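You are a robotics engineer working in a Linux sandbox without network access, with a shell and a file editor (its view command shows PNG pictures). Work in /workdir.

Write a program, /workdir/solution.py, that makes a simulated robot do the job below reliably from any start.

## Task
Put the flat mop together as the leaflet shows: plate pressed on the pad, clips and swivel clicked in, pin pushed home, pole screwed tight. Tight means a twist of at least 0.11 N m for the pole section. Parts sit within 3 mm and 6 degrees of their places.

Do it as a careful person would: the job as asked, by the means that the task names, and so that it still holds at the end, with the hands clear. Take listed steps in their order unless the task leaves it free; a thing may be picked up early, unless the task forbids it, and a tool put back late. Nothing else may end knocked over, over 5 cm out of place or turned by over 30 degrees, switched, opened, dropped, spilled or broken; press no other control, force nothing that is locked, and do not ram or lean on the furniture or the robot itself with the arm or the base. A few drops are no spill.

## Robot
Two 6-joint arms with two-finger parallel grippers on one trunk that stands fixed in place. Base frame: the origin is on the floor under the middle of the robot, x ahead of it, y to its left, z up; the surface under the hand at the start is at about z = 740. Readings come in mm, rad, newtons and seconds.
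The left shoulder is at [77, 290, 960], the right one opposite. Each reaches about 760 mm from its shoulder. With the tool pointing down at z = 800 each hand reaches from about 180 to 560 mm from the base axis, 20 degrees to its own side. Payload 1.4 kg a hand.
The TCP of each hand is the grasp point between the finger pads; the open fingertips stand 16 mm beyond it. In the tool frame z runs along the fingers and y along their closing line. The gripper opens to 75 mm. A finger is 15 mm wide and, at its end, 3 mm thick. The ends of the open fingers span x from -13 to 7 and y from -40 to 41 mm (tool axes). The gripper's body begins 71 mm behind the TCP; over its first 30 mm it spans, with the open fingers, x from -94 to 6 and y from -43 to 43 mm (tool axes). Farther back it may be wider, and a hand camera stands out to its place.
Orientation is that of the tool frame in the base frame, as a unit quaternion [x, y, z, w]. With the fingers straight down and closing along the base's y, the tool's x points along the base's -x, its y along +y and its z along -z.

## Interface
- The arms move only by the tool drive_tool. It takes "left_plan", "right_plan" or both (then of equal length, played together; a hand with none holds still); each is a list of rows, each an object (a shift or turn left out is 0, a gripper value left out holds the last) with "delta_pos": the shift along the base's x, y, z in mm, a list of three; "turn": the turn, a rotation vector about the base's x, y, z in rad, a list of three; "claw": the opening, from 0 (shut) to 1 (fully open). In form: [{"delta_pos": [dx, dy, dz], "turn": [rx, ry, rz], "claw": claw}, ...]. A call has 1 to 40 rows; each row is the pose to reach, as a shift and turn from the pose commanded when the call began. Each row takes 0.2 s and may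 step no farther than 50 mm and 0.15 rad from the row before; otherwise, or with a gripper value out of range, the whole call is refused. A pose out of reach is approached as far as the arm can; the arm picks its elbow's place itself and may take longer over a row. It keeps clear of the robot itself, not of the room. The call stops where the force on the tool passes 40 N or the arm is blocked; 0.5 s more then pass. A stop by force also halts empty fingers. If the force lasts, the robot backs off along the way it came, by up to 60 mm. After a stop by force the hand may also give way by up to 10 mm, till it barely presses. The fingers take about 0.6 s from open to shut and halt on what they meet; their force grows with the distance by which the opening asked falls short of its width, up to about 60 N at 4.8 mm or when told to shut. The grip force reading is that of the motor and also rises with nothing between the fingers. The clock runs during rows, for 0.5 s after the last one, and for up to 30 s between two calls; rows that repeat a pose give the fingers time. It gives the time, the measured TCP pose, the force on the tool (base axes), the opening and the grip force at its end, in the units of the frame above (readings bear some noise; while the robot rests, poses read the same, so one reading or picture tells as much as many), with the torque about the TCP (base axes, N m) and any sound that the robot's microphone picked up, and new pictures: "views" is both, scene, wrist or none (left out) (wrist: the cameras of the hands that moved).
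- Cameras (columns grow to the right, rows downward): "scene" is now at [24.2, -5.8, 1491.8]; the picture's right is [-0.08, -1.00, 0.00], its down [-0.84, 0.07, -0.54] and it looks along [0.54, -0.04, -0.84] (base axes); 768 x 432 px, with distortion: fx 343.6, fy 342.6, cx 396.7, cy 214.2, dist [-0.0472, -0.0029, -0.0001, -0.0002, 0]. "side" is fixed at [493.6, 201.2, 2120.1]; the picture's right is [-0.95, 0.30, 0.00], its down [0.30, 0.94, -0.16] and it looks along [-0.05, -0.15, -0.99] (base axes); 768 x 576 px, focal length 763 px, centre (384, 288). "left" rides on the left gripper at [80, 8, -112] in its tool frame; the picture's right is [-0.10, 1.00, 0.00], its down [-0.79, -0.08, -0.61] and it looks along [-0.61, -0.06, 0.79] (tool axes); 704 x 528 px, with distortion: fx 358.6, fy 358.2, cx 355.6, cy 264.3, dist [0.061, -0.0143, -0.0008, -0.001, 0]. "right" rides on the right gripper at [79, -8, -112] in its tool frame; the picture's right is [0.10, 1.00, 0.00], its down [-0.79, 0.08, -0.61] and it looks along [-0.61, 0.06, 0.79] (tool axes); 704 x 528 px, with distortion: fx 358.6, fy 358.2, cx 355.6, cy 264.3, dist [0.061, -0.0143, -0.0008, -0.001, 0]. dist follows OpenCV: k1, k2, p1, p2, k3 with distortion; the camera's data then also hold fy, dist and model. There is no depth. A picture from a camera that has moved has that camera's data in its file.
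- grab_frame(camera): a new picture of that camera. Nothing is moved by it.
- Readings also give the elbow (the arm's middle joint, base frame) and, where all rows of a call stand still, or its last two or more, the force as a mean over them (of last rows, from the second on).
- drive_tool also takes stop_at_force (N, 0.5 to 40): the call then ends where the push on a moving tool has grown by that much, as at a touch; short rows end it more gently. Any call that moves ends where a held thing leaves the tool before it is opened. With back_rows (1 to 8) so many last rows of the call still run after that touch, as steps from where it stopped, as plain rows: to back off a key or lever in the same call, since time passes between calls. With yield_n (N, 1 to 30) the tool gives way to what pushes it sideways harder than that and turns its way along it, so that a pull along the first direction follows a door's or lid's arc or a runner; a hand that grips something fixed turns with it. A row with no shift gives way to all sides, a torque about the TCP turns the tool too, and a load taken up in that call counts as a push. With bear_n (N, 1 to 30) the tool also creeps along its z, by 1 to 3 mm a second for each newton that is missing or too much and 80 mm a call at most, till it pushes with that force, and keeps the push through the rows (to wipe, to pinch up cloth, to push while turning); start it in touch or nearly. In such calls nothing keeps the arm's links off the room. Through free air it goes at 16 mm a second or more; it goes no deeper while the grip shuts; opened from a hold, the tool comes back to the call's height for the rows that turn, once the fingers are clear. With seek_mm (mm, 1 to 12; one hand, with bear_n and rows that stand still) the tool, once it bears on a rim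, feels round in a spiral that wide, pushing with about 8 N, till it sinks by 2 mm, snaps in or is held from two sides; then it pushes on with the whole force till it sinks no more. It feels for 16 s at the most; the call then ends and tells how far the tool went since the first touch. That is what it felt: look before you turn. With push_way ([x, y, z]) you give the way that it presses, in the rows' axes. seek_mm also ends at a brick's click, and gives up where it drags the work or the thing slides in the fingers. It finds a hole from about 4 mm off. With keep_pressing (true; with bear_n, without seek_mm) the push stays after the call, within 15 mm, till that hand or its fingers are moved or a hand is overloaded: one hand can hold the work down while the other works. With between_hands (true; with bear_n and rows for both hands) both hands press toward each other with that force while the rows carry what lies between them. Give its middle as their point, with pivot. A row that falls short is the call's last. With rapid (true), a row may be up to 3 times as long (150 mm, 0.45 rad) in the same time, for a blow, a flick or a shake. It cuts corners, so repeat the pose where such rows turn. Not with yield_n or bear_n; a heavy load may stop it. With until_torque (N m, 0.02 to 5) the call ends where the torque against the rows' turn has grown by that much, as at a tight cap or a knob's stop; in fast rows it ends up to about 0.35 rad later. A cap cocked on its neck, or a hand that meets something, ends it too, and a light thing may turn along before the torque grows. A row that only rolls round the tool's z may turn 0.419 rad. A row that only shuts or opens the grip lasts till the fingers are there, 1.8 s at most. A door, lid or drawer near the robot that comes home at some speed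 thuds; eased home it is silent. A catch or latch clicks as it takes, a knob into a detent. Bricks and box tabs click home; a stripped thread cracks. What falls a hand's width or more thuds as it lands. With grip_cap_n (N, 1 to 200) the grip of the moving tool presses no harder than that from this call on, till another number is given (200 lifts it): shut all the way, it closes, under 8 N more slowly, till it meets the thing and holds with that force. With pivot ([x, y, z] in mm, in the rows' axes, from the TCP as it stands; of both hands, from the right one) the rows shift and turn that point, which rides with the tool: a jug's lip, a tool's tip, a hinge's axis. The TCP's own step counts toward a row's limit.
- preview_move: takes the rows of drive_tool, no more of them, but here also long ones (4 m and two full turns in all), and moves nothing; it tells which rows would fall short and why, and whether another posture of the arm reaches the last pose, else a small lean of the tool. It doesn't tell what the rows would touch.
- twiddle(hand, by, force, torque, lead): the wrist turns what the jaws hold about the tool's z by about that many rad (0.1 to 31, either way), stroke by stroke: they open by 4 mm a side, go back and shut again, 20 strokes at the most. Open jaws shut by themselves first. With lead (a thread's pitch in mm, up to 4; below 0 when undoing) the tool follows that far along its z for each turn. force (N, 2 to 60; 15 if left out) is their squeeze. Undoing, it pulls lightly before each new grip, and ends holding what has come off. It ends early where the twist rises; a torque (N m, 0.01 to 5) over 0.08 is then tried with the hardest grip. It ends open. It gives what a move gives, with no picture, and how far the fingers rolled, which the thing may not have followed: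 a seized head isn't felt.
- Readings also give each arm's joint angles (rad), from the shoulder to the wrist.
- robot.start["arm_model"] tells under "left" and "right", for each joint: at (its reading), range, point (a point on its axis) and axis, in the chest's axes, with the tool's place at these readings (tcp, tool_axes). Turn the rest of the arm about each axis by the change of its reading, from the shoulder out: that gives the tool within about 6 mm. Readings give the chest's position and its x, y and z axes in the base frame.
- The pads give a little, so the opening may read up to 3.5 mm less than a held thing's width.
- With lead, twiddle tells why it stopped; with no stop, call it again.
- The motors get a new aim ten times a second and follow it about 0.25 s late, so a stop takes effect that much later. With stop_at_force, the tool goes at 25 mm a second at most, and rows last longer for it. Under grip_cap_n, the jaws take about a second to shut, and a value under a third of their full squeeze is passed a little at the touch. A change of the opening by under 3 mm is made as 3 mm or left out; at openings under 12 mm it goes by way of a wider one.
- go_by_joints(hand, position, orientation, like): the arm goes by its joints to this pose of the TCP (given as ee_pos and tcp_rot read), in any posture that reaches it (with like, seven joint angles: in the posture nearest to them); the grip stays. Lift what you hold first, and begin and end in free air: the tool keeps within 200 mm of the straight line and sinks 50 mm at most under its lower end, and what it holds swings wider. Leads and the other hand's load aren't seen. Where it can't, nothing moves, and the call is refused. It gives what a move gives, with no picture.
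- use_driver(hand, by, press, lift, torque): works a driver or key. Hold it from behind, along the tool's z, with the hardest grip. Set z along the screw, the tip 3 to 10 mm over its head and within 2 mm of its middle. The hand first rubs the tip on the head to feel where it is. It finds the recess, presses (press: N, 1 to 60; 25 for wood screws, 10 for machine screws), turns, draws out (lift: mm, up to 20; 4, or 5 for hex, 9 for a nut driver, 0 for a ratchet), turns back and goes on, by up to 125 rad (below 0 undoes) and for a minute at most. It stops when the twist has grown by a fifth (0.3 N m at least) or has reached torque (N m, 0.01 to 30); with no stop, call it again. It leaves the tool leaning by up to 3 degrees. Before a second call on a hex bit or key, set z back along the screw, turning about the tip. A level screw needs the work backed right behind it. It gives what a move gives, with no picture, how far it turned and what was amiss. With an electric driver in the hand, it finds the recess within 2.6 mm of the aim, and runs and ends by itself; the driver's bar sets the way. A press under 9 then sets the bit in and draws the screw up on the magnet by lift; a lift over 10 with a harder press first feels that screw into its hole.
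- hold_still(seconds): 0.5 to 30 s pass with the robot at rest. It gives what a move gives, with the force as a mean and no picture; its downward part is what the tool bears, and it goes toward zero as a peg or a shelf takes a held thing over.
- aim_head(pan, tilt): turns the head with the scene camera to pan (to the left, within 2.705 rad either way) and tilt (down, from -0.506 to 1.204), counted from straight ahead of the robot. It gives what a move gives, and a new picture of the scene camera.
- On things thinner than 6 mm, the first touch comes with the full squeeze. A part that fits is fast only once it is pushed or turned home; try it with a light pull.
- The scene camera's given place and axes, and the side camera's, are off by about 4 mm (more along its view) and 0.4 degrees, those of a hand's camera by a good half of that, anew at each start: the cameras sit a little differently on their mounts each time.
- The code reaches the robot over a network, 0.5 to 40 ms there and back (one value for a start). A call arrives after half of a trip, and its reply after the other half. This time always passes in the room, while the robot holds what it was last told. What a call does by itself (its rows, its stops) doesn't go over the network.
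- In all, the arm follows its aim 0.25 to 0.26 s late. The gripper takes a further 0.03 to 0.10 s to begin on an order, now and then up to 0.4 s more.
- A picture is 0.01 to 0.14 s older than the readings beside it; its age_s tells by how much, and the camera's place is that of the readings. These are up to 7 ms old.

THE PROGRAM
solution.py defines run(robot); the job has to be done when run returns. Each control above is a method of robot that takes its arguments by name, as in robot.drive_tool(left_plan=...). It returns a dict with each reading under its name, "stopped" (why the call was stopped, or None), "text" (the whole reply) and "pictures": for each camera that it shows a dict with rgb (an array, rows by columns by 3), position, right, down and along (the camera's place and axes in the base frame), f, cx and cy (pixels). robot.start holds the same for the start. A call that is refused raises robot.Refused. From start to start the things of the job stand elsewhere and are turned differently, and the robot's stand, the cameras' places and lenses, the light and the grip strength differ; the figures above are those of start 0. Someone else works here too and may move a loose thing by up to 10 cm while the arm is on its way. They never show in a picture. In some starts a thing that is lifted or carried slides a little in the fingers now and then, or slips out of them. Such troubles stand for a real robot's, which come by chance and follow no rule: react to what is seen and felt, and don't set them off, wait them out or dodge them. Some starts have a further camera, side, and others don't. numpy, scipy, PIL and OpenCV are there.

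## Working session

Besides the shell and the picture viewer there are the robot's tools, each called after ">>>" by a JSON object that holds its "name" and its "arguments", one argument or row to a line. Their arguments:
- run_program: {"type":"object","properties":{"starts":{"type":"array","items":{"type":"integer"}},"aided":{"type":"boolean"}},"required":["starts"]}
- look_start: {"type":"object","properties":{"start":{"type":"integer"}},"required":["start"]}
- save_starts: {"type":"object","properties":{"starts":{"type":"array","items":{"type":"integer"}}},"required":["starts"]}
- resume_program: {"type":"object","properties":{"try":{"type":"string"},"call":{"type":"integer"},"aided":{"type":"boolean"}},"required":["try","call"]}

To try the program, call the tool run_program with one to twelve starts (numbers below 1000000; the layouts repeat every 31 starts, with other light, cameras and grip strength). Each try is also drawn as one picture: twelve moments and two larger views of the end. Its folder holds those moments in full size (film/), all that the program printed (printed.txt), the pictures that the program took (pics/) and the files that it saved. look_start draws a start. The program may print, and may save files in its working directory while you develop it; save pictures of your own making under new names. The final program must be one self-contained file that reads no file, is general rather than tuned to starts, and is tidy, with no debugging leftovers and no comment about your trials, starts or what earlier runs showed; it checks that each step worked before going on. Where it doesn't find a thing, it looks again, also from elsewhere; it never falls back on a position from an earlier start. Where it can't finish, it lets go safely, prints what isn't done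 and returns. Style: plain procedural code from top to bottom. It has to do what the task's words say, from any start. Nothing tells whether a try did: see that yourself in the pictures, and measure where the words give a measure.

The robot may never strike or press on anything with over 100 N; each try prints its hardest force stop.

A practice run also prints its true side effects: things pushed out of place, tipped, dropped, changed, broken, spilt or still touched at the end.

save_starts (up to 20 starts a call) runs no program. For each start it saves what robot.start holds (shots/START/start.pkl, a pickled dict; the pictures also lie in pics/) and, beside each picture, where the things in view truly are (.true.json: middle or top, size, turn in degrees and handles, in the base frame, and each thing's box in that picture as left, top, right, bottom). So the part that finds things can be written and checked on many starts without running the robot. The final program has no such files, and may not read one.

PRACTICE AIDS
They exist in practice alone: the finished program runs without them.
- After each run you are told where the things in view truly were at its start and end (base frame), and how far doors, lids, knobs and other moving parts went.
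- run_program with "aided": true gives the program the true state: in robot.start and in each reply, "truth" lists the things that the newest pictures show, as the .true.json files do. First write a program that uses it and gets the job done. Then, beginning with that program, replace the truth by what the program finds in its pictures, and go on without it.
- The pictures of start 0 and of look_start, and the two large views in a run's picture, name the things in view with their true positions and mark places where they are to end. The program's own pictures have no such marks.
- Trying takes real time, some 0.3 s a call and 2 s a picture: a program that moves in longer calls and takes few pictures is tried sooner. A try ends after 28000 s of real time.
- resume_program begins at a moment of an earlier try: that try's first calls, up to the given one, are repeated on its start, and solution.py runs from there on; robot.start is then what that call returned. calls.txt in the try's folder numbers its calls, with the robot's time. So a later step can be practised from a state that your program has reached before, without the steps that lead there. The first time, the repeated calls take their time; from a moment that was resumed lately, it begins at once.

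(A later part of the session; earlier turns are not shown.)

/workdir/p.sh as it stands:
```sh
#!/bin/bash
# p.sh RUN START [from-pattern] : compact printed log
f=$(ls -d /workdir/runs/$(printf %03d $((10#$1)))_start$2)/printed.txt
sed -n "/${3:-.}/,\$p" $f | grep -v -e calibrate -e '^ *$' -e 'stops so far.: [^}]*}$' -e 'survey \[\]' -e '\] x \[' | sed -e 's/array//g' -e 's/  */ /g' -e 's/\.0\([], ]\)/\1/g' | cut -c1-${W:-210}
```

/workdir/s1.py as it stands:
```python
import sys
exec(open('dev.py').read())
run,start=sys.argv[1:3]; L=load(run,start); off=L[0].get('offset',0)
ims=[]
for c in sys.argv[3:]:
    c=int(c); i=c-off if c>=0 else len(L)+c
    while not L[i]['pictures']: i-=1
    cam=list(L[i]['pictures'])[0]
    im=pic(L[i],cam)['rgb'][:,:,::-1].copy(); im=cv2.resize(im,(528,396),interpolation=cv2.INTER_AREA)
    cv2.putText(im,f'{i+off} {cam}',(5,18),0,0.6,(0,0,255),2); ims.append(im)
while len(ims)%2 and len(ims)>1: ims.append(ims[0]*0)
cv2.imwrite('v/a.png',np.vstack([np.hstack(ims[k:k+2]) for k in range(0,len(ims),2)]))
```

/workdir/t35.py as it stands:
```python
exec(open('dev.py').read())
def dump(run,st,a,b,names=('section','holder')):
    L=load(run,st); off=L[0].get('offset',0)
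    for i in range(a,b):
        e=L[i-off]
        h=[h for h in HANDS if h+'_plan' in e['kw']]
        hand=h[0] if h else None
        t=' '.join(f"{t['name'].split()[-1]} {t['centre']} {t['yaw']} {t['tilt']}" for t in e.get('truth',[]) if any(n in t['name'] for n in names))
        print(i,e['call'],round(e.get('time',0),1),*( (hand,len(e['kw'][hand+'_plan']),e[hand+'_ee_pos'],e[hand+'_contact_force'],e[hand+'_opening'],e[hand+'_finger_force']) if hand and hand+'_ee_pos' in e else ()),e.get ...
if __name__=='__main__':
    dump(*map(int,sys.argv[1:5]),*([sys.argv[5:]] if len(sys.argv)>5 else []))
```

```bash
cd /workdir && python3 t35.py 36 1 351 364 section | cut -c1-200; python3 t35.py 36 1 395 402 section | cut -c1-200;  python3 t35.py 36 1 439 452 section | cut -c1-200; python3 s1.py 36 1 357 361 379 381 383 435
```

```text
351 grab_frame 0  section [325.0, -470.0, 885.0] -87.0 0
352 drive_tool 640.3 right 16 [322.3, -460.9, 923.4] [0.5, 0.3, 1.1] 43.6 0.1  section [325.0, -470.0, 885.0] -87.0 0
353 drive_tool 641.6 right 3 [322.6, -462.0, 922.4] [0.5, 0.7, 1.2] 20.0 52.9  section [325.0, -470.0, 885.0] -87.0 0
354 drive_tool 643.1 right 5 [323.8, -462.1, 958.5] [1.2, 0.5, -2.6] 19.6 52.2  section [326.0, -473.0, 887.0] -91.0 2
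355 drive_tool 650.5 right 34 [412.8, -48.0, 1058.8] [-0.6, 0.1, -0.8] 19.6 52.7  section [414.0, -42.0, 982.0] 76.0 7
356 drive_tool 655.9 left 24 [417.7, 35.3, 916.6] [1.4, 0.6, 0.1] 75.2 0.0  section [415.0, -42.0, 982.0] 76.0 7
357 grab_frame 0  section [415.0, -42.0, 982.0] 76.0 7
358 drive_tool 657.9 left 5 [398.9, 51.5, 919.3] [1.3, 0.1, -0.4] 75.2 0.1  section [415.0, -42.0, 982.0] 76.0 7
359 grab_frame 0  section [415.0, -42.0, 982.0] 76.0 7
360 drive_tool 660.6 left 10 [325.9, 7.9, 933.5] [-0.2, -1.7, -0.9] 75.2 0.1  section [415.0, -42.0, 982.0] 76.0 8
361 grab_frame 0  section [415.0, -42.0, 982.0] 76.0 8
362 grab_frame 0  section [415.0, -42.0, 982.0] 76.0 8
363 grab_frame 0  section [415.0, -42.0, 982.0] 76.0 8
395 grab_frame 0  section [463.0, -378.0, 754.0] -8.0 90
396 drive_tool 733.2 right 15 [454.8, -411.4, 762.9] [0.5, -1.1, 2.3] 43.6 0.0  section [463.0, -378.0, 754.0] -8.0 90
397 drive_tool 736.9 right 16 [455.2, -411.1, 762.7] [-0.9, -2.4, 2.0] 43.6 0.1  section [463.0, -378.0, 754.0] -8.0 90
398 drive_tool 738.4 right 3 [455.5, -409.8, 761.6] [0.1, -1.6, 3.9] 21.2 53.0  section [460.0, -378.0, 754.0] -6.0 90
399 drive_tool 740.0 right 5 [453.0, -406.4, 794.8] [-0.5, -0.5, -1.7] 0.0 37.4  section [460.0, -377.0, 754.0] -7.0 90
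400 drive_tool 741.1 right 3 [452.6, -406.5, 795.8] [-1.4, 0.8, -0.9] 0.0 37.8  section [460.0, -377.0, 754.0] -7.0 90
401 drive_tool 742.2 right 3 [452.6, -406.5, 795.8] [-0.6, 0.0, -0.3] 0.0 38.6  section [460.0, -377.0, 754.0] -7.0 90
439 grab_frame 0  section [460.0, -377.0, 754.0] -7.0 90
440 drive_tool 811.5 right 15 [456.2, -400.5, 761.6] [-0.8, -1.9, 4.3] 44.0 0.0  section [460.0, -377.0, 754.0] -7.0 90
441 drive_tool 815.3 right 16 [456.4, -398.5, 762.0] [-0.1, -2.6, 2.3] 44.0 0.1  section [460.0, -377.0, 754.0] -7.0 90
442 drive_tool 816.6 right 3 [457.4, -397.6, 761.2] [0.3, -1.4, 2.9] 20.0 53.1  section [461.0, -375.0, 754.0] -8.0 90
443 drive_tool 818.1 right 5 [454.5, -394.5, 793.3] [0.8, -1.5, -1.8] 20.0 52.9  section [458.0, -372.0, 785.0] -7.0 90
444 drive_tool 826.1 right 37 [410.3, -49.1, 1059.8] [0.1, 0.2, -0.1] 20.0 52.9  section [412.0, -45.0, 1035.0] 112.0 178
445 drive_tool 831.3 left 23 [422.0, 48.8, 942.3] [-1.3, 1.4, 0.1] 75.2 0.1  section [411.0, -45.0, 1034.0] 112.0 178
446 grab_frame 0  section [411.0, -45.0, 1034.0] 112.0 178
447 drive_tool 833.9 left 8 [420.5, 71.7, 929.9] [0.6, -0.3, 0.9] 75.2 0.0  section [411.0, -45.0, 1034.0] 112.0 178
448 grab_frame 0  section [411.0, -45.0, 1034.0] 112.0 178
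449 drive_tool 837.8 left 16 [338.5, -16.5, 921.7] [1.1, -2.0, -1.0] 75.2 0.0  section [411.0, -45.0, 1034.0] 112.0 178
450 grab_frame 0  section [411.0, -45.0, 1034.0] 112.0 178
451 grab_frame 0  section [411.0, -45.0, 1034.0] 112.0 178
```

```bash
cd /workdir && cat src/d_vision.py src/b_shapes.py
```

```text
# ---------------------------------------------------------------- pictures and edge fitting


def camera_pose(picture):
    U, _, V = np.linalg.svd(np.column_stack([picture["right"], picture["down"], picture["along"]]))
    return pose(U @ V, picture["position"])


def make_view(picture):
    rgb = picture["rgb"].astype(np.float32)
    return {"rgb": rgb, "T": camera_pose(picture), "f": np.array([picture["f"], picture.get("fy", picture["f"])]),
            "c": np.array([picture["cx"], picture["cy"]]), "dist": np.array(picture.get("dist", np.zeros(5)), float),
            "free": np.ones(rgb.shape[:2], np.uint8)}


def project(view, points):
    X = apply(inv(view["T"]), points)
    z = np.maximum(X[:, 2], 1.0)
    x, y = np.clip(X[:, 0] / z, -1.8, 1.8), np.clip(X[:, 1] / z, -1.8, 1.8)
    k1, k2, p1, p2, _ = view["dist"]
    r2 = np.minimum(x * x + y * y, 2.5)
    g = 1 + r2 * (k1 + k2 * r2)
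    return np.column_stack([x * g + 2 * p1 * x * y + p2 * (r2 + 2 * x * x),
                            y * g + 2 * p2 * x * y + p1 * (r2 + 2 * y * y)]) * view["f"] + view["c"]


def rays(view, uv):
    K = np.array([[view["f"][0], 0, view["c"][0]], [0, view["f"][1], view["c"][1]], [0, 0, 1]])
    n = cv2.undistortPoints(np.asarray(uv, float).reshape(-1, 1, 2), K, view["dist"])[:, 0]
    return np.column_stack([n, np.ones(len(n))]) @ view["T"][:3, :3].T


def on_level(view, uv, z):
    d = rays(view, uv)
    return view["T"][:3, 3] + d * ((z - view["T"][2, 3]) / np.minimum(d[:, 2], -0.02))[:, None]


def crosses(solids, eye, points, grow, far):
    """Which of the rays from the eye through the points meet a solid before `far` (1 at the point)."""
    hit = np.zeros(len(points), bool)
    for s in solids:
        N = s["planes"][:, :3]
        rate = (points - eye) @ N.T
        rate[np.abs(rate) < 1e-9] = 1e-9
        t = -(N @ eye + s["planes"][:, 3] - grow) / rate
        enter = np.where(rate < 0, t, 0).max(1)
        hit |= enter < np.minimum(np.where(rate > 0, t, np.inf).min(1), far)
    return hit


def visible_edges(view, form, T, others=()):
    """The edge samples of a shape that a view can show: points, pixels, outward pixel normals, kinds."""
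    eye = apply(inv(T), view["T"][:3, 3])
    kind, sight = form["kind"], eye - form["core"]
    sight /= np.linalg.norm(sight, axis=1)[:, None]
    f1, f2 = (sight * form["n1"]).sum(1), (sight * form["n2"]).sum(1)
    out = np.cross(form["tangent"], sight)
    length = np.linalg.norm(out, axis=1)
    out /= np.maximum(length, 1e-6)[:, None]
    flat = kind >= RIM
    way = np.where(flat[:, None], form["n2"], form["n1"] + form["n2"])
    out[(kind != BARREL) & ((out * way).sum(1) < 0)] *= -1
    keep = (length > 0.2) & np.where(flat, f1 > 0.2, (kind == BARREL) | (f1 * f2 < 0))
    if (kind == BORDER).any():
        keep &= (kind == BORDER) == ("hand" in view)
    index = np.flatnonzero(keep)
    P, out = (form["core"] + out * form["radius"][:, None])[index], out[index]
    ok = ~crosses(form["solids"], eye, P, -0.35, 1.0)
    ok &= flat[index] | ~crosses(form["solids"], eye, P + 1.2 * out, 0.0, 9.0)
    X = apply(T, P)
    for other, U in others:
        back = inv(U)
        ok &= ~crosses(other["solids"], apply(back, view["T"][:3, 3]), apply(back, X), 0.3, 0.99)
        if other["colour"] == form["colour"]:
            ok &= flat[index] | ~crosses(other["painted"], apply(back, view["T"][:3, 3]), apply(back @ T, P + 1.2 * out), 0.0, 9.0)
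    uv = project(view, X)
    h, w = view["free"].shape
    ok &= (uv > 4).all(1) & (uv < (w - 5, h - 5)).all(1) & ((X - view["T"][:3, 3]) @ view["T"][:3, 2] > 30)
    ok[ok] = view["free"][uv[ok, 1].round().astype(int), uv[ok, 0].round().astype(int)] > 0
    X, uv, index = X[ok], uv[ok], index[ok]
    t = project(view, X + 0.1 * form["tangent"][index] @ T[:3, :3].T) - uv
    normal = t[:, ::-1] * (1, -1) / np.maximum(np.linalg.norm(t, axis=1), 1e-9)[:, None]
    normal *= np.sign(((project(view, X + 0.1 * out[ok] @ T[:3, :3].T) - uv) * normal).sum(1))[:, None]
    return X, uv, normal, kind[index], index


def tint(rgb):
    """How far a colour leans to blue-green (above 0) or to red (below 0), whatever its brightness."""
    cool = (rgb[..., 1] + rgb[..., 2]) / 2
    return (cool - rgb[..., 0]) / (cool + rgb[..., 0] + 12)


TINTS = {"teal": (0.13, 1.0), "grey": (-0.01, 0.13), "red": (-1.0, -0.28), "white": (-0.02, 0.2), "wood": (-0.35, -0.14),
         "paper": (-0.05, 0.06), "dark": (-0.1, 0.15)}


def find_edges(view, colour, uv, normal, kind, reach):
    """For each sample the offset of the best edge along its normal (px), and that edge's quality (0 to 1)."""
    s = np.arange(-reach - 3.0, reach + 3.01, 0.5)
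    along = normal[:, ::-1] * (1, -1)
    grid = (uv[:, None] + normal[:, None] * s[None, :, None]).astype(np.float32)
    profile = sum(cv2.remap(view["rgb"], grid + (k * along[:, None]).astype(np.float32), None, cv2.INTER_LINEAR,
                            borderMode=cv2.BORDER_REPLICATE) for k in (-1.5, -0.5, 0.5, 1.5)) / 4
    n = len(s)
    inside, outside = profile[:, 1:n - 9], profile[:, 9:n - 1]
    step = profile[:, 3:n - 7] - profile[:, 7:n - 3]
    light = (inside.mean(2) + outside.mean(2)) / 2 + 15
    low, high = TINTS[colour]
    own = tint(inside)
    belongs = np.exp(-(np.maximum(0, np.maximum(low - own, own - high)) / 0.05) ** 2)
    change = own - tint(outside)
    if colour == "teal":
        change = np.maximum(change, 0)
    elif (kind == BORDER).any():
        change, belongs = np.minimum(change, 0), np.exp(-(np.maximum(0, np.maximum(-0.03 - own, own - 0.07)) / 0.04) ** 2)
    hue_step = ((step[..., 1] + step[..., 2]) / 2 - step[..., 0]) / light * np.sign(change)
    outline = np.maximum(hue_step, 0) * np.clip(np.abs(change) / 0.08, 0, 1)
    if colour == "grey":
        shaded = (inside.mean(2) < 70) & (own > -0.07) & (own < 0.2)
        backdrop = (outside.mean(2) > 160) | (tint(outside) < -0.04) | (tint(outside) > 0.17) | (tint(outside) < 0.02) & (outside.mean(2) > 100)
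        outline += 0.2 * np.maximum(-step.mean(2) / light, 0) * (shaded & backdrop)
        belongs = np.maximum(belongs, shaded)
    belongs = belongs * cv2.remap(view["free"], grid[:, 5:n - 5].copy(), None, cv2.INTER_NEAREST)
    response = np.where((kind == RIM)[:, None], np.maximum(step.mean(2) / light * (-1 if colour == "dark" else 1), 0), outline)
    mid = response[:, 1:-1]
    peak = (mid >= response[:, :-2]) & (mid > response[:, 2:])
    at = s[6:n - 6]
    strength = mid * belongs[:, 1:-1] * peak
    best = (np.sqrt(strength) * np.exp(-0.7 * (at / reach) ** 2)).argmax(1)
    rows = np.arange(len(uv))
    a, b, c = (response[rows, best + k] for k in range(3))
    offset = at[best] + 0.25 * np.clip((a - c) / np.minimum(a - 2 * b + c, -1e-6), -1, 1)
    return offset, np.clip((strength[rows, best] - 0.035) / 0.07, 0, 1)


def belief(mm, degrees, R=None):
    """The information matrix for these uncertainties along and about the axes R."""
    W = np.diag(1 / np.r_[np.ones(3) * mm, np.radians(np.ones(3) * degrees)] ** 2)
    B = np.kron(np.eye(2), np.eye(3) if R is None else R)
    return B @ W @ B.T


def edge_jacobian(view, X, normal, origin):
    C = apply(inv(view["T"]), X)
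    g = np.column_stack([normal, -(normal * C[:, :2]).sum(1) / C[:, 2]]) * (view["f"][0] / C[:, 2:])
    g = g @ view["T"][:3, :3].T
    return np.hstack([g, np.cross(X - origin, g)])


def body(pieces, T, prior, start=None):
    """Something to fit: shapes with their poses in a common frame, where that frame is expected and how surely."""
    return {"pieces": pieces, "T": T, "prior": prior, "start": T if start is None else start}


def fit(views, bodies, others=(), reaches=(10, 7, 5, 3, 2, 2)):
    """Fit the poses of some bodies to the edges in some views; a view with a "loose" prior is shifted as well.

    Gives for each body its pose, the share and number of its edge samples that were met, and its covariance.
    """
    origin, count = pose(None, bodies[0]["T"][:3, 3]), len(bodies)
    expected, poses = [b["T"] for b in bodies] + [origin] * len(views), [b["start"] for b in bodies] + [origin] * len(views)
    prior = block_diag(*[b["prior"] for b in bodies], *[view.get("loose", belief(0.01, 0.001)) for view in views])
    for reach in reaches:
        J, offset, quality, owner = [np.zeros((0, len(prior)))], [np.zeros(0)], [np.zeros(0)], [np.zeros(0)]
        placed = [(k, form, poses[k] @ seat) for k, b in enumerate(bodies) for form, seat in b["pieces"]]
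        for j, view in enumerate(views, count):
            view = dict(view, T=poses[j] @ inv(origin) @ view["T"])
            for k, form, T in placed:
                X, uv, normal, kind, _ = visible_edges(view, form, T, list(others) + [p[1:] for p in placed if p[2] is not T])
                if len(X):
                    o, w = find_edges(view, form["colour"], uv, normal, kind, min(reach, view.get("reach", 99)))
                    rows = np.zeros((len(X), len(prior)))
                    rows[:, 6 * k:6 * k + 6] = edge_jacobian(view, X, normal, poses[k][:3, 3])
                    rows[:, 6 * j:6 * j + 6] = -edge_jacobian(view, X, normal, poses[j][:3, 3])
                    J, offset, quality, owner = J + [rows], offset + [o], quality + [w], owner + [np.full(len(X), k)]
        J, offset, quality, owner = np.vstack(J), np.concatenate(offset), np.concatenate(quality), np.concatenate(owner)
        away, d = np.concatenate([twist(T, T0) for T, T0 in zip(poses, expected)]), np.zeros(len(prior))
        for scale in np.geomspace(0.6 * reach, max(0.5, 0.15 * reach), 5):
            w = quality / (1 + ((offset - J @ d) / scale) ** 2) ** 2 / max(1.0, 0.3 * reach) ** 2
            H = J.T @ (J * w[:, None])
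            d = np.linalg.solve(H + prior, J.T @ (w * offset) - prior @ away)
        poses = [nudged(T, d[6 * k:6 * k + 6]) for k, T in enumerate(poses)]
    for view, T in zip(views, poses[count:]):
        view["T"] = T @ inv(origin) @ view["T"] if "loose" in view else view["T"]
    pixels_per_mm = np.linalg.norm(J.reshape(len(J), len(poses), 6)[:, :count, :3], axis=(1, 2))
    good, C = quality * np.exp(-0.5 * ((offset - J @ d) / np.maximum(0.8, 0.35 * pixels_per_mm)) ** 2), np.linalg.inv(H + prior)
    return [{"T": poses[k], "score": good[owner == k].sum() / max(12, (owner == k).sum()), "count": good[owner == k].sum(),
             "cov": C[6 * k:6 * k + 6, 6 * k:6 * k + 6], "info": H[6 * k:6 * k + 6, 6 * k:6 * k + 6]} for k in range(count)]


def fit_one(view, form, T, prior, others=(), reaches=(10, 7, 5, 3, 2, 2), start=None):
    return fit([view], [body([(form, np.eye(4))], T, prior, start)], others, reaches)[0]


# ---------------------------------------------------------------- shapes
# A shape is a set of convex solids and of edge samples. An edge sample has a core point, a tangent,
# a rounding radius, the normals of its two faces and a kind.

OUTLINE, BARREL, RIM, BORDER = 0, 1, 2, 3


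def hull(points):
    h = ConvexHull(np.asarray(points, float))
    return {"points": h.points[h.vertices], "planes": np.unique(h.equations.round(4), axis=0)}


def block(low, high):
    return hull([(x, y, z) for x in (low[0], high[0]) for y in (low[1], high[1]) for z in (low[2], high[2])])


def samples(a, b, gap):
    a, b = np.asarray(a, float), np.asarray(b, float)
    n = max(1, round(np.linalg.norm(b - a) / gap))
    return a + (b - a) * (0.5 + np.arange(n)[:, None]) / n


def edge(a, b, n1, n2, radius, kind, gap):
    t = unit(np.subtract(b, a))
    return [np.r_[p, t, n1, n2, radius, kind] for p in samples(a, b, gap)]


def box(low, high, bevel=0.0, corner=0.0, gap=2.0):
    """A box with rounded edges; `corner` leaves the rounded upright corners of a slab out."""
    low, high, E = np.array(low, float), np.array(high, float), np.eye(3)
    edges = []
    for k in range(2 if corner else 3):
        i, j = (k + 1) % 3, (k + 2) % 3
        for si in (-1, 1):
            for sj in (-1, 1):
                a, b = low + max(bevel, corner) + 0.5, high - max(bevel, corner) - 0.5
                a[i] = b[i] = high[i] - bevel if si > 0 else low[i] + bevel
                a[j] = b[j] = high[j] - bevel if sj > 0 else low[j] + bevel
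                edges += edge(a, b, si * E[i], sj * E[j], bevel, OUTLINE, gap)
    return edges, [block(low + 0.3 * bevel, high - 0.3 * bevel)]


def rim(centre, half_x, half_y, inward, gap=2.0, kind=RIM):
    """The edges of a level rectangle where a bright top face ends and something darker (or bluer) begins."""
    edges = []
    for n, t, d, w in ((EX, EY, half_x, half_y), (EY, EX, half_y, half_x)):
        for s in (-1, 1):
            c = np.asarray(centre, float) + s * d * n
            edges += edge(c - (w - 1.2) * t, c + (w - 1.2) * t, UP, -s * n if inward else s * n, 0, kind, gap)
    return edges, []


def ring(centre, axis, radius, kind, count, bevel=0.0):
    F = frame(axis, (0.6, 0.64, 0.48))
    edges = []
    for a in np.arange(count) * 2 * math.pi / count:
        out = F @ (math.cos(a), math.sin(a), 0)
        p = np.asarray(centre, float) + (radius - bevel) * out - bevel * F[:, 2]
        edges.append(np.r_[p, np.cross(F[:, 2], out), F[:, 2], -out if kind == RIM else out, bevel, kind])
    return edges, []


def cylinder(a, b, radius, ends=(1, 1), bevel=0.5, gap=2.0):
    a, b = np.array(a, float), np.array(b, float)
    t = unit(b - a)
    edges = [e for s in (1, -1) for e in edge((a + t, b - t)[::s][0], (a + t, b - t)[::s][1], t, t, radius, BARREL, gap)]
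    for c, n, wanted in ((a, -t, ends[0]), (b, t, ends[1])):
        if wanted:
            edges += ring(c, n, radius, OUTLINE, 32, bevel)[0]
    F = frame(t, (0.6, 0.64, 0.48))
    round_ = [F @ (math.cos(k * math.pi / 8), math.sin(k * math.pi / 8), 0) * radius for k in range(16)]
    return edges, [hull([c + o for c in (a, b) for o in round_])]


def cone(low, high, r0, r1):
    turns = np.arange(16) * math.pi / 8
    return [], [hull([(r * math.cos(a), r * math.sin(a), z) for r, z in ((r0, low), (r1, high)) for a in turns])]


def shape(colour, *pieces, bare=()):
    """`bare` solids belong to the thing but don't have its colour."""
    E, painted = np.array([e for p in pieces for e in p[0]]), [s for p in pieces for s in p[1]]
    return {"colour": colour, "painted": painted, "solids": painted + list(bare), "core": E[:, :3], "tangent": E[:, 3:6],
            "n1": E[:, 6:9], "n2": E[:, 9:12], "radius": E[:, 12], "kind": E[:, 13]}
```

```bash
cd /workdir && for r in "36 11" "35 12" "35 13"; do echo == $r; ./p.sh $r 'STEP pole stood' | grep -e 'at grasp' -e 'load pole' -e 'seat pole' -e TROUBLE -e 'plan pole' | head -12 | cut -c1-220; done; ls runs/036_start1/ runs/036_start1/film | head -40
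```

```text
== 36 11
[355 t=680] plan pole right final 21.6 tilts [59.78 60. ] [373.6 -17.96 835.5 ]
[359 t=692] at grasp [-0.92 -0.09 -0.8 0.12 0.22 -0.02]
[368 t=710] load pole 0.88 48 [-2.07 0.97 1.23 -0.17 -0.7 0.29]
[370 t=710] seat pole 0.65 0.7 [ 5.03 -0.78 47.23 0.04 -0.91 -0.05] <plate [376, -18, 761] -109 0> <section [377, -15, 1015] 11 0>
[376 t=719] load pole 0.77 44 [ 4.04 -1.78 -4.38 0.12 1.81 -0.7 ]
[378 t=719] seat pole 0.68 0.71 [-2.68 1.56 36.29 -0.06 0.74 0.49] <plate [376, -18, 761] -109 0> <section [374, -17, 1003] 11 1>
[384 t=726] seat pole 0.74 0.68 [-5.08 -5.55 14.82 -1.68 1.92 -0.23] <plate [376, -18, 761] -109 0> <section [376, -15, 983] 11 0>
[388 t=728] seat pole 0.73 0.68 [-7.04 -6.53 10.84 -1.83 2.72 -0.37] <plate [376, -18, 761] -109 0> <section [377, -15, 980] 10 1>
[394 t=740] load pole 0.51 29 [ -2.38 -12.09 5.8 6.13 0.74 0.17]
[396 t=740] seat pole 0.69 0.79 [14.8 -7.33 38.94 -0.12 -2. -5.46] <plate [363, -25, 761] -109 0> <section [375, -15, 1005] 11 3>
[404 t=751] seat pole 0.88 0.76 [ 0.3 -1.02 16.87 -0.63 0.11 0.15] <plate [363, -25, 761] -109 0> <section [368, -25, 984] 17 3>
[408 t=754] seat pole 0.86 0.75 [ 0.53 -4.83 12.7 -1.9 -0.94 0.05] <plate [362, -25, 761] -109 0> <section [369, -25, 980] 16 2>
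== 35 12
[357 t=649] plan pole right final 28 tilts [60.2 60. ] [399.3 21.26 835.5 ]
[362 t=659] at grasp [ 0.17 0.35 0.2 -0.01 0.03 0.15]
[365 t=662] load pole 0.59 9 [ 0.17 0.6 -0. 0.01 0.1 0.11]
[367 t=667] load pole 0.48 9 [ -3.87 -19.09 4.76 3.1 -1.25 -3.48]
[375 t=680] seat pole 0.48 0.74 [ 0.88 -5.75 50.54 -0.94 0.58 -0.46] <plate [390, 24, 761] -107 0> <section [391, 27, 1019] 13 1>
[383 t=694] seat pole 0.61 0.71 [ 3.33 5.38 34.81 0.97 -0.73 0.17] <plate [390, 24, 761] -107 0> <section [386, 26, 1002] 14 1>
[389 t=701] seat pole 0.58 0.67 [-0.59 -2.87 14.32 -0.62 0.41 -0.01] <plate [390, 24, 761] -107 0> <section [388, 25, 984] 13 1>
[393 t=704] seat pole 0.66 0.7 [-1.12 -4.52 9.89 -1.39 0.56 0.12] <plate [390, 23, 761] -107 0> <section [388, 25, 980] 13 1>
[401 t=717] seat pole 0.62 0.72 [10.46 -4.18 36.34 0.65 -0.93 0.95] <plate [381, 16, 761] -107 0> <section [386, 26, 1004] 13 2>
[409 t=728] seat pole 0.64 0.72 [ 0.37 0.63 13.43 0.2 0.28 -0.27] <plate [381, 16, 761] -107 0> <section [381, 17, 982] 12 1>
[413 t=730] seat pole 0.8 0.69 [-1.4 -2.47 10.48 -0.72 0.79 -0.48] <plate [381, 15, 761] -107 0> <section [381, 17, 980] 12 0>
[579 t=1047] in seat pole 2 0.89 67 [-0.14 -0.04 -1.36 0.05 0.07 0.01] <plate [383, 19, 761] -108 0> <section [383, 19, 968] 14 0>
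== 35 13
[407 t=746] plan pole right final 28 tilts [59.41 60. ] [385.58 -37.89 835.5 ]
[412 t=758] at grasp [-0.83 0.83 -1.73 0.17 0.24 -0.15]
[415 t=760] load pole 0.56 10 [ 0.7 19.69 -0.64 -0.14 -0.29 5.62]
[417 t=766] load pole 0.62 10 [ 12.35 -26.14 -18.67 -0.97 4.42 -7.72]
[425 t=776] seat pole 0.47 0.76 [-11.33 -24. 45.95 -5.52 2.32 4.2 ] <plate [381, -35, 761] 72 0> <section [392, -34, 1015] 20 6>
[433 t=787] seat pole 0.7 0.78 [ 7.44 -1.7 37.33 -0.08 -1.03 0.16] <plate [381, -35, 761] 72 0> <section [380, -30, 1004] 16 1>
[439 t=794] seat pole 0.58 0.71 [-0.62 0.49 15.73 0.63 0.61 0.08] <plate [381, -35, 761] 72 0> <section [380, -35, 983] 16 0>
[443 t=796] seat pole 0.56 0.7 [-1.2 -1.25 12.69 0.01 1.12 -0. ] <plate [381, -35, 761] 72 0> <section [379, -35, 980] 15 1>
[618 t=1118] in seat pole 2 0.95 42 [ 0.16 0.12 -0.11 0.24 -0.23 -0.04] <plate [381, -35, 761] 72 0> <section [381, -35, 968] 13 0>
runs/036_start1/:
calls.txt
film
film.png
log.pkl
pics
printed.txt
solution.py

runs/036_start1/film:
00_0s.png
01_70s.png
02_133s.png
03_279s.png
04_443s.png
05_691s.png
06_812s.png
07_995s.png
08_1129s.png
09_1302s.png
10_1360s.png
11_1426s.png
```

View /workdir/v/a.png

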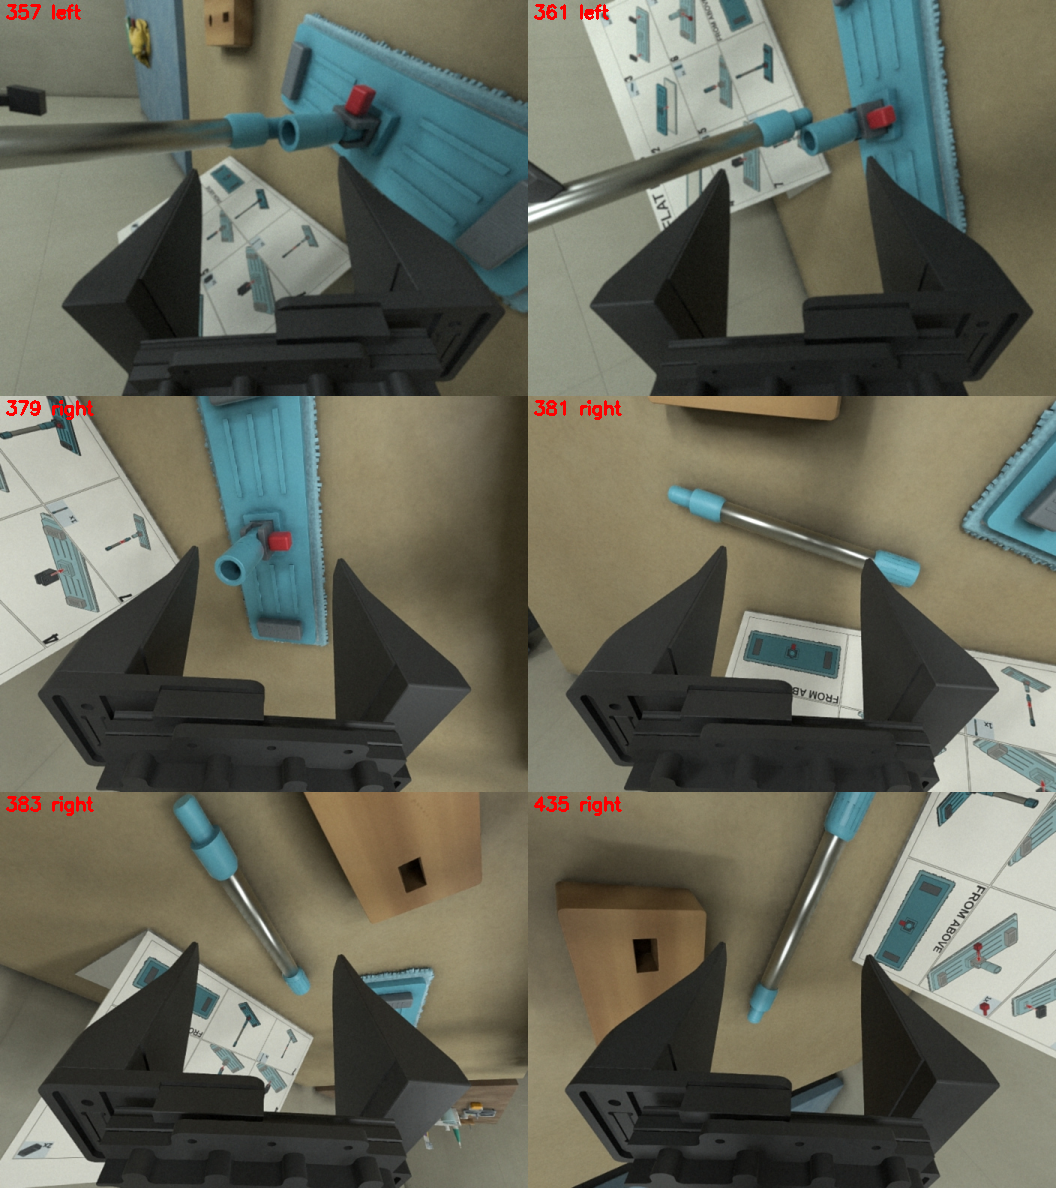

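```bash
cd /workdir && cp -r src src_bak3 && cat src/c_plan.py
```

```text
# ---------------------------------------------------------------- clearance and routes

SHELF = block((-90, -430, 795), (160, 430, 862))
FIXTURES = [SHELF, block((-40, -40, 860), (40, 40, 1500)), block((900, -900, 0), (1100, 900, 2000))]
CRUISE = 812.0


def hand_balls(hand, opening):
    """Balls (x, y, z, radius) that cover a gripper, in the tool frame. The first 40 are its fingers."""
    rows = ((13.7, 1.6, (-3, 1, 5)), (6, 2.2, (-10, -3, 4.4)), (-4, 3.2, (-17, -10, -3, 3.4)), (-17, 5.5, (-23, -15, -7, 1)),
            (-35, 9, (-31, -17, -2.5)), (-54, 12.5, (-41, -23, -6)))
    balls = [(x, s * (opening / 2 + r), z, r) for s in (-1, 1) for z, r, xs in rows for x in xs]
    wide = max(47, opening / 2 + 25)
    balls += [(x, y * (wide - 14), z, 19) for x in (-80, -56, -32, -8) for y in (-1, -0.33, 0.33, 1) for z in (-78, -90)]
    balls += [(x, s * (wide - 4), -68, 7) for x in (-90, 2) for s in (-1, 1)]
    balls += [(-44, 0, z, 38) for z in (-115, -140, -166)]
    balls += [(87, 8 * SIDE[hand], -120, 28)] + [(x, 6 * SIDE[hand], -128, 14) for x in (58, 34, 10)]
    return np.array(balls, float)


def load_balls(name, grip):
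    """Balls that cover a held part, in the tool frame."""
    points = form_of(name)["core"]
    points = points[np.unique(np.round(points / 10), axis=0, return_index=True)[1]]
    radius = {"pole": 14, "socket": 9}.get(name, 2)
    if name == "pole":
        points = samples((0, 0, 6), (0, 0, 260), 12)
    elif name == "plate":
        drop = PAD_TOP if "pad" in S["seat"] else 0
        points = np.array([(x, y, 2 - drop) for x in np.linspace(-173, 173, 15) for y in np.linspace(-56, 56, 5)])
    return np.column_stack([apply(grip, points), np.full(len(points), radius)])


def arm_balls(hand, q, local):
    """The balls of a gripper and of its arm's links for an array of joint readings."""
    c = calibration(hand)
    shoulder, elbow, pitch, wrist, T, root, motor = chain(hand, q + joint_error(q, c))
    links = [motor, (motor + pitch) / 2, (pitch + wrist) / 2] + [pitch + (root - pitch) * k for k in np.linspace(0, 1, 7)]
    links += [elbow + (shoulder - elbow) * k for k in np.linspace(0, 1, 7)]
    centres = np.concatenate([local[:, :3] @ T[:, :3, :3].transpose(0, 2, 1) + T[:, None, :3, 3], np.stack(links, 1)], 1)
    return apply(base_error(hand, c), centres), np.r_[local[:, 3], 42, 42, 44, 50, [36] * 5, 42, 52, [36] * 5, 45]


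def obstacles(skip=()):
    found = [(s["planes"], s["points"]) for s in FIXTURES]
    for name, T in S["at"].items():
        if name not in skip and not ("plate" in skip and name in S["seat"]):
            for s in form_of(name)["solids"]:
                N = s["planes"][:, :3] @ T[:3, :3].T
                found.append((np.column_stack([N, s["planes"][:, 3] - N @ T[:3, 3]]), apply(T, s["points"])))
    return found


def gaps(centres, radii, things, near=45.0):
    """The least distance between each set of balls and some convex things, up to `near`."""
    least = np.full(len(centres), near)
    low, high = (centres - radii[:, None]).min(1) - near, (centres + radii[:, None]).max(1) + near
    for planes, points in things:
        close = np.flatnonzero((low < points.max(0)).all(1) & (high > points.min(0)).all(1))
        if len(close):
            d = (centres[close].astype(np.float32) @ planes[:, :3].T.astype(np.float32) + planes[:, 3].astype(np.float32)).max(2)
            least[close] = np.minimum(least[close], (d - radii).min(1))
    return least


def ball_gaps(a, radii_a, b, radii_b):
    d2 = (a * a).sum(-1)[..., None] + (b * b).sum(-1)[..., None, :] - 2 * a @ np.swapaxes(b, -1, -2)
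    return (np.sqrt(np.maximum(d2, 0)) - radii_a[:, None] - radii_b).min((-1, -2))


def arm_gaps(hand, centres, radii, theirs):
    """How much room to spare an arm's balls have to the other arm in one posture."""
    other, least = OTHER[hand], np.full(len(centres), 200.0)
    balls, their_radii = arm_balls(other, theirs[None], hand_balls(other, S["opening"][other])[np.r_[0:40:3, 40:83]])
    close = np.flatnonzero(ball_gaps(centres[:, 76:83], radii[76:83], balls[0], their_radii) < 330)
    least[close] = ball_gaps(centres[close], radii, balls[0], their_radii) - 34
    return least


def clearance(hand, q, opening, load=None, skip=(), floor=TABLE, alone=False):
    """How far an arm and its load stay from everything else, for an array of joint readings."""
    q = np.atleast_2d(q)
    local = hand_balls(hand, opening)
    count = len(local)
    if load is not None:
        local, skip = np.vstack([local, load_balls(*load)]), (*skip, load[0])
    centres, radii = arm_balls(hand, q, local)
    least = np.minimum(gaps(centres[:, :-5], radii[:-5], obstacles(skip)), (centres[..., 2] - radii).min(1) - floor)
    T = chain(hand, q)[4]
    unbent = local[:count, :3] @ T[:, :3, :3].transpose(0, 2, 1) + T[:, None, :3, 3]
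    least = np.minimum(least, gaps(unbent, radii[:count] + 10, [(SHELF["planes"], SHELF["points"])]))
    column = arm_base(hand) + calibration(hand)[:3] - np.outer((0, 40, 80), UP)
    own = np.concatenate([centres[:, -5:], np.broadcast_to(column, (len(q), 3, 3))], 1)
    least = np.minimum(least, ball_gaps(centres[:, :len(local)], radii[:len(local)], own, np.r_[radii[-5:], 45, 45, 45]))
    return least if alone else np.minimum(least, arm_gaps(hand, centres, radii, S["q"][OTHER[hand]]))


def between(a, b, step=0.03):
    return np.linspace(a, b, max(2, math.ceil(np.abs((b - a) * (1, 1, 1, 0.7, 0.6, 0.5)).max() / step) + 1))


def straight(hand, A, B, step=8.0):
    """The joint readings along a straight line of the tool, or None."""
    d = twist(B, A)
    n = math.ceil(max(1, np.linalg.norm(d[:3]) / step, np.linalg.norm(d[3:]) / 0.05))
    q, ok = joints_for(hand, np.array([nudged(A, d * k / n) for k in range(n + 1)]), 0.0)
    return q if ok.all() and np.abs(np.diff(q, axis=0)).max() < 0.3 else None


def link(hand, a, b):
    """From one posture to another; a hand with a load keeps to a straight line if it can."""
    q = between(a, b)
    if S["load"][hand] and len(q) > 2:
        T = tool_at(hand, q)
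        line, ok = joints_for(hand, pose(T[:, :3, :3], np.linspace(T[0, :3, 3], T[-1, :3, 3], len(q))), 0.0)
        if ok[1:-1].all() and np.abs(np.diff(line, axis=0)).max() < 0.12:
            return np.vstack([a, line[1:-1], b])
    return q


def detour(hand, a, b, spread):
    """A random posture round the way from a to b; with a load, one at about the height of its ends."""
    rng, share = S["rng"], S["rng"].random()
    q = np.clip(a + (b - a) * share + rng.normal(0, 0.25 + 0.6 * spread, (40, 6)), Q_LOW + 0.1, Q_HIGH - 0.1)
    q[:, 2] = np.maximum(q[:, 2], 0.6)
    if not S["load"][hand]:
        return q[0]
    A, B = tool_at(hand, np.array([a, b]))[:, :3, 3]
    shifts = np.column_stack([rng.normal(0, 50 + 120 * spread, (40, 2)), rng.uniform(0, 30 + 200 * spread, 40)])
    near, ok = joints_for(hand, pose(tool_at(hand, q)[:, :3, :3], A + (B - A) * share + shifts), 0.08)
    return near[ok.argmax()] if ok.any() else q[0]


def connect(hand, a, b, free, tries):
    """Corner postures of a free way from a to b (two trees grown toward each other), or None."""
    if free(link(hand, a, b)).all():
        return [a, b]
    trees = [([a], [-1]), ([b], [-1])]
    for attempt in range(tries):
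        goal, arrived = detour(hand, a, b, attempt / tries), False
        for nodes, parents in trees[::1 if attempt % 2 else -1]:
            nearest = int(np.linalg.norm(np.array(nodes) - goal, axis=1).argmin())
            way = link(hand, nodes[nearest], goal)
            count = int(np.cumprod(free(way)).sum())
            arrived = count == len(way)
            if count < 2 or (count < 5 and not arrived):
                arrived = False
                break
            goal = way[count - 1 if arrived else count - 3]
            nodes.append(goal)
            parents.append(nearest)
        if arrived:
            halves = []
            for nodes, parents in trees:
                branch = [len(nodes) - 1]
                for _ in nodes:
                    if parents[branch[-1]] >= 0:
                        branch.append(parents[branch[-1]])
                halves.append([nodes[k] for k in branch])
            corners, kept, at = halves[0][::-1] + halves[1][1:], [a], 0
            for _ in corners:
                if at < len(corners) - 1:
                    at = next(k for k in range(len(corners) - 1, at, -1)
                              if k == at + 1 or free(link(hand, corners[at], corners[k])).all())
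                    kept.append(corners[at])
            if all(free(link(hand, p, r)).all() for p, r in zip(kept, kept[1:])):
                return kept
    return None


def table_margin(points):
    """How far inside the table's outline these points lie."""
    T, half = S["table"]
    return (half - np.abs(apply(inv(T), points)[..., :2])).min(-1)


def route(hand, goal, opening):
    """Joint readings along a clear way to a posture: up, across and down again. A load stays low and over the table."""
    start, load = S["q"][hand], S["load"][hand]

    def room(q, floor=TABLE):
        return clearance(hand, q, opening, load, floor=floor)

    def rise(q, height):
        T, least = tool_at(hand, q), min(6.0, room(q)[0]) - 1.5
        local = np.vstack([hand_balls(hand, opening)] + ([load_balls(*load)] if load else []))
        missing = height - (apply(T, local[:, :3])[:, 2] - local[:, 3]).min()
        for way in (UP, -T[:3, 2], unit(UP + 0.5 * EX), unit(UP - 0.5 * T[:3, 2] * (1, 1, 0))):
            up = straight(hand, T, shifted(T, way * max(missing, 0) / max(way[2], 0.5)))
            if up is not None and room(up).min() > least:
                return up
        return q[None]

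    direct = link(hand, start, goal)
    if np.linalg.norm(tool_at(hand, direct)[:, :3, 3] - tool_at(hand, goal)[:3, 3], axis=1).max() < 90:
        gap = room(direct)
        if gap.min() > min(10.0, gap[0] - 1, gap[-1] - 1):
            return direct
    ways = [(CRUISE + 14, 22, 100, 40), (CRUISE + 14, 10, 60, 120), (CRUISE + 70, 10, 40, 120), (TABLE, 10, 0, 150), (TABLE, 6, -500, 250)]
    if load:
        ways = [(height, 15, 100, tries) for tries in (0, 40) for height in (TABLE + 45, CRUISE + 5, CRUISE + 40)] + ways[1:]
    for height, margin, inside, tries in ways:
        up, down, floor = rise(start, height), rise(goal, height)[::-1], max(TABLE, min(height, CRUISE + 14) - 26)
        ends = np.array([up[-1], down[0]])
        spare, tips = room(ends, floor), tool_at(hand, ends)[:, :3, 3]

        def free(q):
            from_ends = np.linalg.norm(q[:, None] - ends, axis=2)
            wrist, T = chain(hand, q)[3] - arm_base(hand), tool_at(hand, q)
            ahead = wrist[:, 0] * np.cos(q[:, 0]) - SIDE[hand] * wrist[:, 1] * np.sin(q[:, 0])
            ok = (room(q, floor) > np.minimum(margin, (np.minimum(spare, margin) - 1 + 25 * from_ends).min(1))) & (ahead > 70) & (wrist[:, 2] < 420)
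            if load and inside > -500:
                ok &= (table_margin(T[:, :3, 3]) > min(inside, table_margin(tips).min() - 10)) & (T[:, 2, 3] < tips[:, 2].max() + 170 - inside)
            return ok

        corners = connect(hand, ends[0], ends[1], free, tries) if spare.min() > -3 or floor == TABLE else None
        if corners:
            note('route', height, margin, inside, len(corners)) if load else None
            return np.vstack([up] + [link(hand, p, r) for p, r in zip(corners, corners[1:])] + [down])
    raise Trouble(f"no clear way for the {hand} arm")
```

```bash
cd /workdir && for s in 0 1 3 7 8 11; do echo == $s; ./p.sh 36 $s | grep -e '] lifted' -e '] pad ' | head -8 | cut -c1-200; done; cat ed.py; cat res.py; cat src/m1.py; grep -n "^def \|^[A-Z_]* =" src/a_kin.py
```

```text
== 0
[52 t=98] pad 2 0.85 0.98 271 [-3.83 2.75 31.93 -0.07 -0.22 0.64] <pad [515, -30, 744] -90 0> <plate [511, -27, 793] -89 0>
[77 t=134] pad 2 0.81 0.17 52 [-4.08 -2.29 27.12 -0.48 0.56 0.01] <pad [512, -32, 771] -90 1> <plate [514, -34, 787] -90 1>
[77 t=134] lifted 149 [0.13 0.15 0.16]
== 1
[36 t=73] pad 2 0.84 0.75 126 [-0.54 -0.09 33.47 0.5 -0.75 0.34] <pad [452, -125, 744] -95 0> <plate [451, -125, 795] -95 0>
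[57 t=102] pad 2 0.62 0.17 32 [-1.27 18.31 28.42 0.13 0.14 0.1 ] <pad [451, -125, 774] -95 1> <plate [451, -127, 791] -96 1>
[57 t=102] lifted 147 [0.14 0.15 0.17]
== 3
[40 t=83] pad 2 0.86 0.92 237 [-0.79 4.27 34.46 0.49 -0.51 0.47] <pad [422, -52, 744] -99 0> <plate [421, -49, 794] -99 1>
[63 t=110] pad 2 0.8 0.68 117 [-3.6 14.52 29.12 -0.77 0.01 -0.13] <pad [420, -54, 773] -99 1> <plate [422, -56, 789] -99 1>
[84 t=137] pad 2 0.75 0.33 78 [-5.93 11.31 28.56 -0.76 0.26 -0.26] <pad [422, -70, 774] -99 1> <plate [424, -72, 790] -99 1>
[107 t=166] pad 2 0.84 0.39 80 [ 2.29 11.69 28.61 -0.46 0.35 0.01] <pad [427, -82, 775] -99 1> <plate [429, -85, 791] -99 1>
[126 t=190] pad 2 0.75 0.52 134 [ 1.26 13.34 28.75 -0.3 0.14 0.07] <pad [422, -95, 777] -99 1> <plate [424, -97, 793] -99 1>
== 7
[57 t=115] pad 2 0.89 0.04 7 [ 0.99 -10.37 30.69 -0.57 1.62 -1.26] <pad [569, 55, 780] -82 2> <plate [524, 55, 798] -84 2>
[57 t=115] lifted 103 [-0.08 -0.07 0.13]
== 8
[36 t=76] pad 2 0.89 0.83 272 [ 3.16 2.69 38.74 0.58 -1.14 0.58] <pad [646, -30, 744] 104 0> <plate [648, -27, 800] -75 1>
[57 t=100] pad 2 0.79 0.39 63 [-11.25 5.73 17.11 -1.32 2.54 -2.99] <pad [637, -33, 762] 104 3> <plate [638, -37, 778] -76 3>
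[88 t=145] pad 2 0.79 0.27 62 [-11.58 7.7 17.81 -1.01 2.02 -2.35] <pad [639, -42, 764] 107 3> <plate [641, -46, 780] -73 3>
[117 t=190] pad 2 0.79 0.12 32 [-14.17 9.24 23.12 -0.92 1.26 -1.95] <pad [645, -52, 771] 110 2> <plate [646, -56, 787] -71 2>
[117 t=190] lifted 180 [0.09 0.12 0.17]
[150 t=240] pad 2 0.71 0.24 62 [-8.38 5.85 15.47 -1.3 1.39 -2.55] <pad [646, -53, 766] 110 2> <plate [647, -57, 782] -71 2>
== 11
[54 t=115] pad 2 0.84 0.95 234 [ 1.58 1.51 36.24 0.55 -0.45 0.25] <pad [394, -91, 744] -90 0> <plate [395, -90, 796] -90 1>
[76 t=138] pad 2 0.85 0.04 12 [-4.04 -0.66 30.46 -0.35 0.16 0.7 ] <pad [393, -91, 774] -90 1> <plate [394, -93, 790] -90 1>
[76 t=138] lifted 190 [0.14 0.15 0.17]
def sub(f,a,b,cnt=1):
    s=open(f'/workdir/src/{f}.py').read(); assert a in s,(f,a); open(f'/workdir/src/{f}.py','w').write(s.replace(a,b) if cnt==0 else s.replace(a,b,cnt))
def span(f,a,b,new):
    s=open(f'/workdir/src/{f}.py').read(); i=s.index(a); j=s.index(b,i+1) if b else len(s); open(f'/workdir/src/{f}.py','w').write(s[:i]+new+s[j:])
import sys,pickle,glob,base64,zlib,subprocess
run,start,call,main=sys.argv[1:5]
L=pickle.load(open(glob.glob(f'/workdir/runs/{int(run):03d}_start{start}')[0]+'/log.pkl','rb'))
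off=L[0].get('offset',0)
st=L[int(call)-off+1]['S']
subprocess.run(['./b.sh',main])
s=open('solution.py').read()
open('solution.py','w').write(s+f'\nSTATE = {base64.b64encode(zlib.compress(pickle.dumps(st)))!r}\nOFFSET = {call}\n')


_run = run


def run(robot):
    start_dog(); robot = Spy(robot)
    try:
        _run(robot)
    finally:
        finish()
12:UP = np.array([0.0, 0.0, 1.0])
13:EX = np.array([1.0, 0.0, 0.0])
14:EY = np.array([0.0, 1.0, 0.0])
15:HANDS = ("left", "right")
16:SIDE = {"left": 1.0, "right": -1.0}
17:OTHER = {"left": "right", "right": "left"}
18:TABLE = 740.0
19:S = {}
29:def unit(v):
33:def rot(v):
37:def rotvec(R):
41:def spin(axis, angle):
53:def pose(R=None, p=None):
60:def inv(T):
65:def apply(T, points):
69:def shifted(T, d):
73:def turned(T, v, about):
78:def twist(T, T0):
82:def nudged(T, d):
86:def heading(T):
90:def level(T, z):
94:def wrap(a, period=2 * math.pi):
98:def tilt_of(T):
102:def skew(v):
106:def frame(z, y):
118:WRIST_TO_TCP = np.array([44.0, 0.0, 166.3])
119:TOOL_DOWN = np.diag([-1.0, 1.0, -1.0])
120:Q_LOW = np.array([-1.9, -1.2, 0.25, -1.536, 0.3, -2.059])
121:Q_HIGH = np.array([1.75, 1.9, 2.85, 1.536, 2.84, 2.059])
122:STIFFNESS = np.array([80.0, 80.0, 80.0, 10.0, 10.0, 10.0])
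123:FRICTION = np.radians([0.2, 0.55, 0.4, 0.27, 0.35, 0.35])
124:MOST_LEAD = (128.0, 0.345)
127:def arm_base(hand):
131:def chain(hand, q):
146:def nominal_joints(hand, T):
163:def joint_error(q, c):
173:def base_error(hand, c):
177:def calibration(hand, x=None):
181:def tool_at(hand, q, x=None):
187:def joints_for(hand, T, margin=0.04):
195:def tip_slopes(hand, q):
199:def softness(hand, q, way):
204:def bearable(hand, q, force):
211:def jacobian(hand, q):
```

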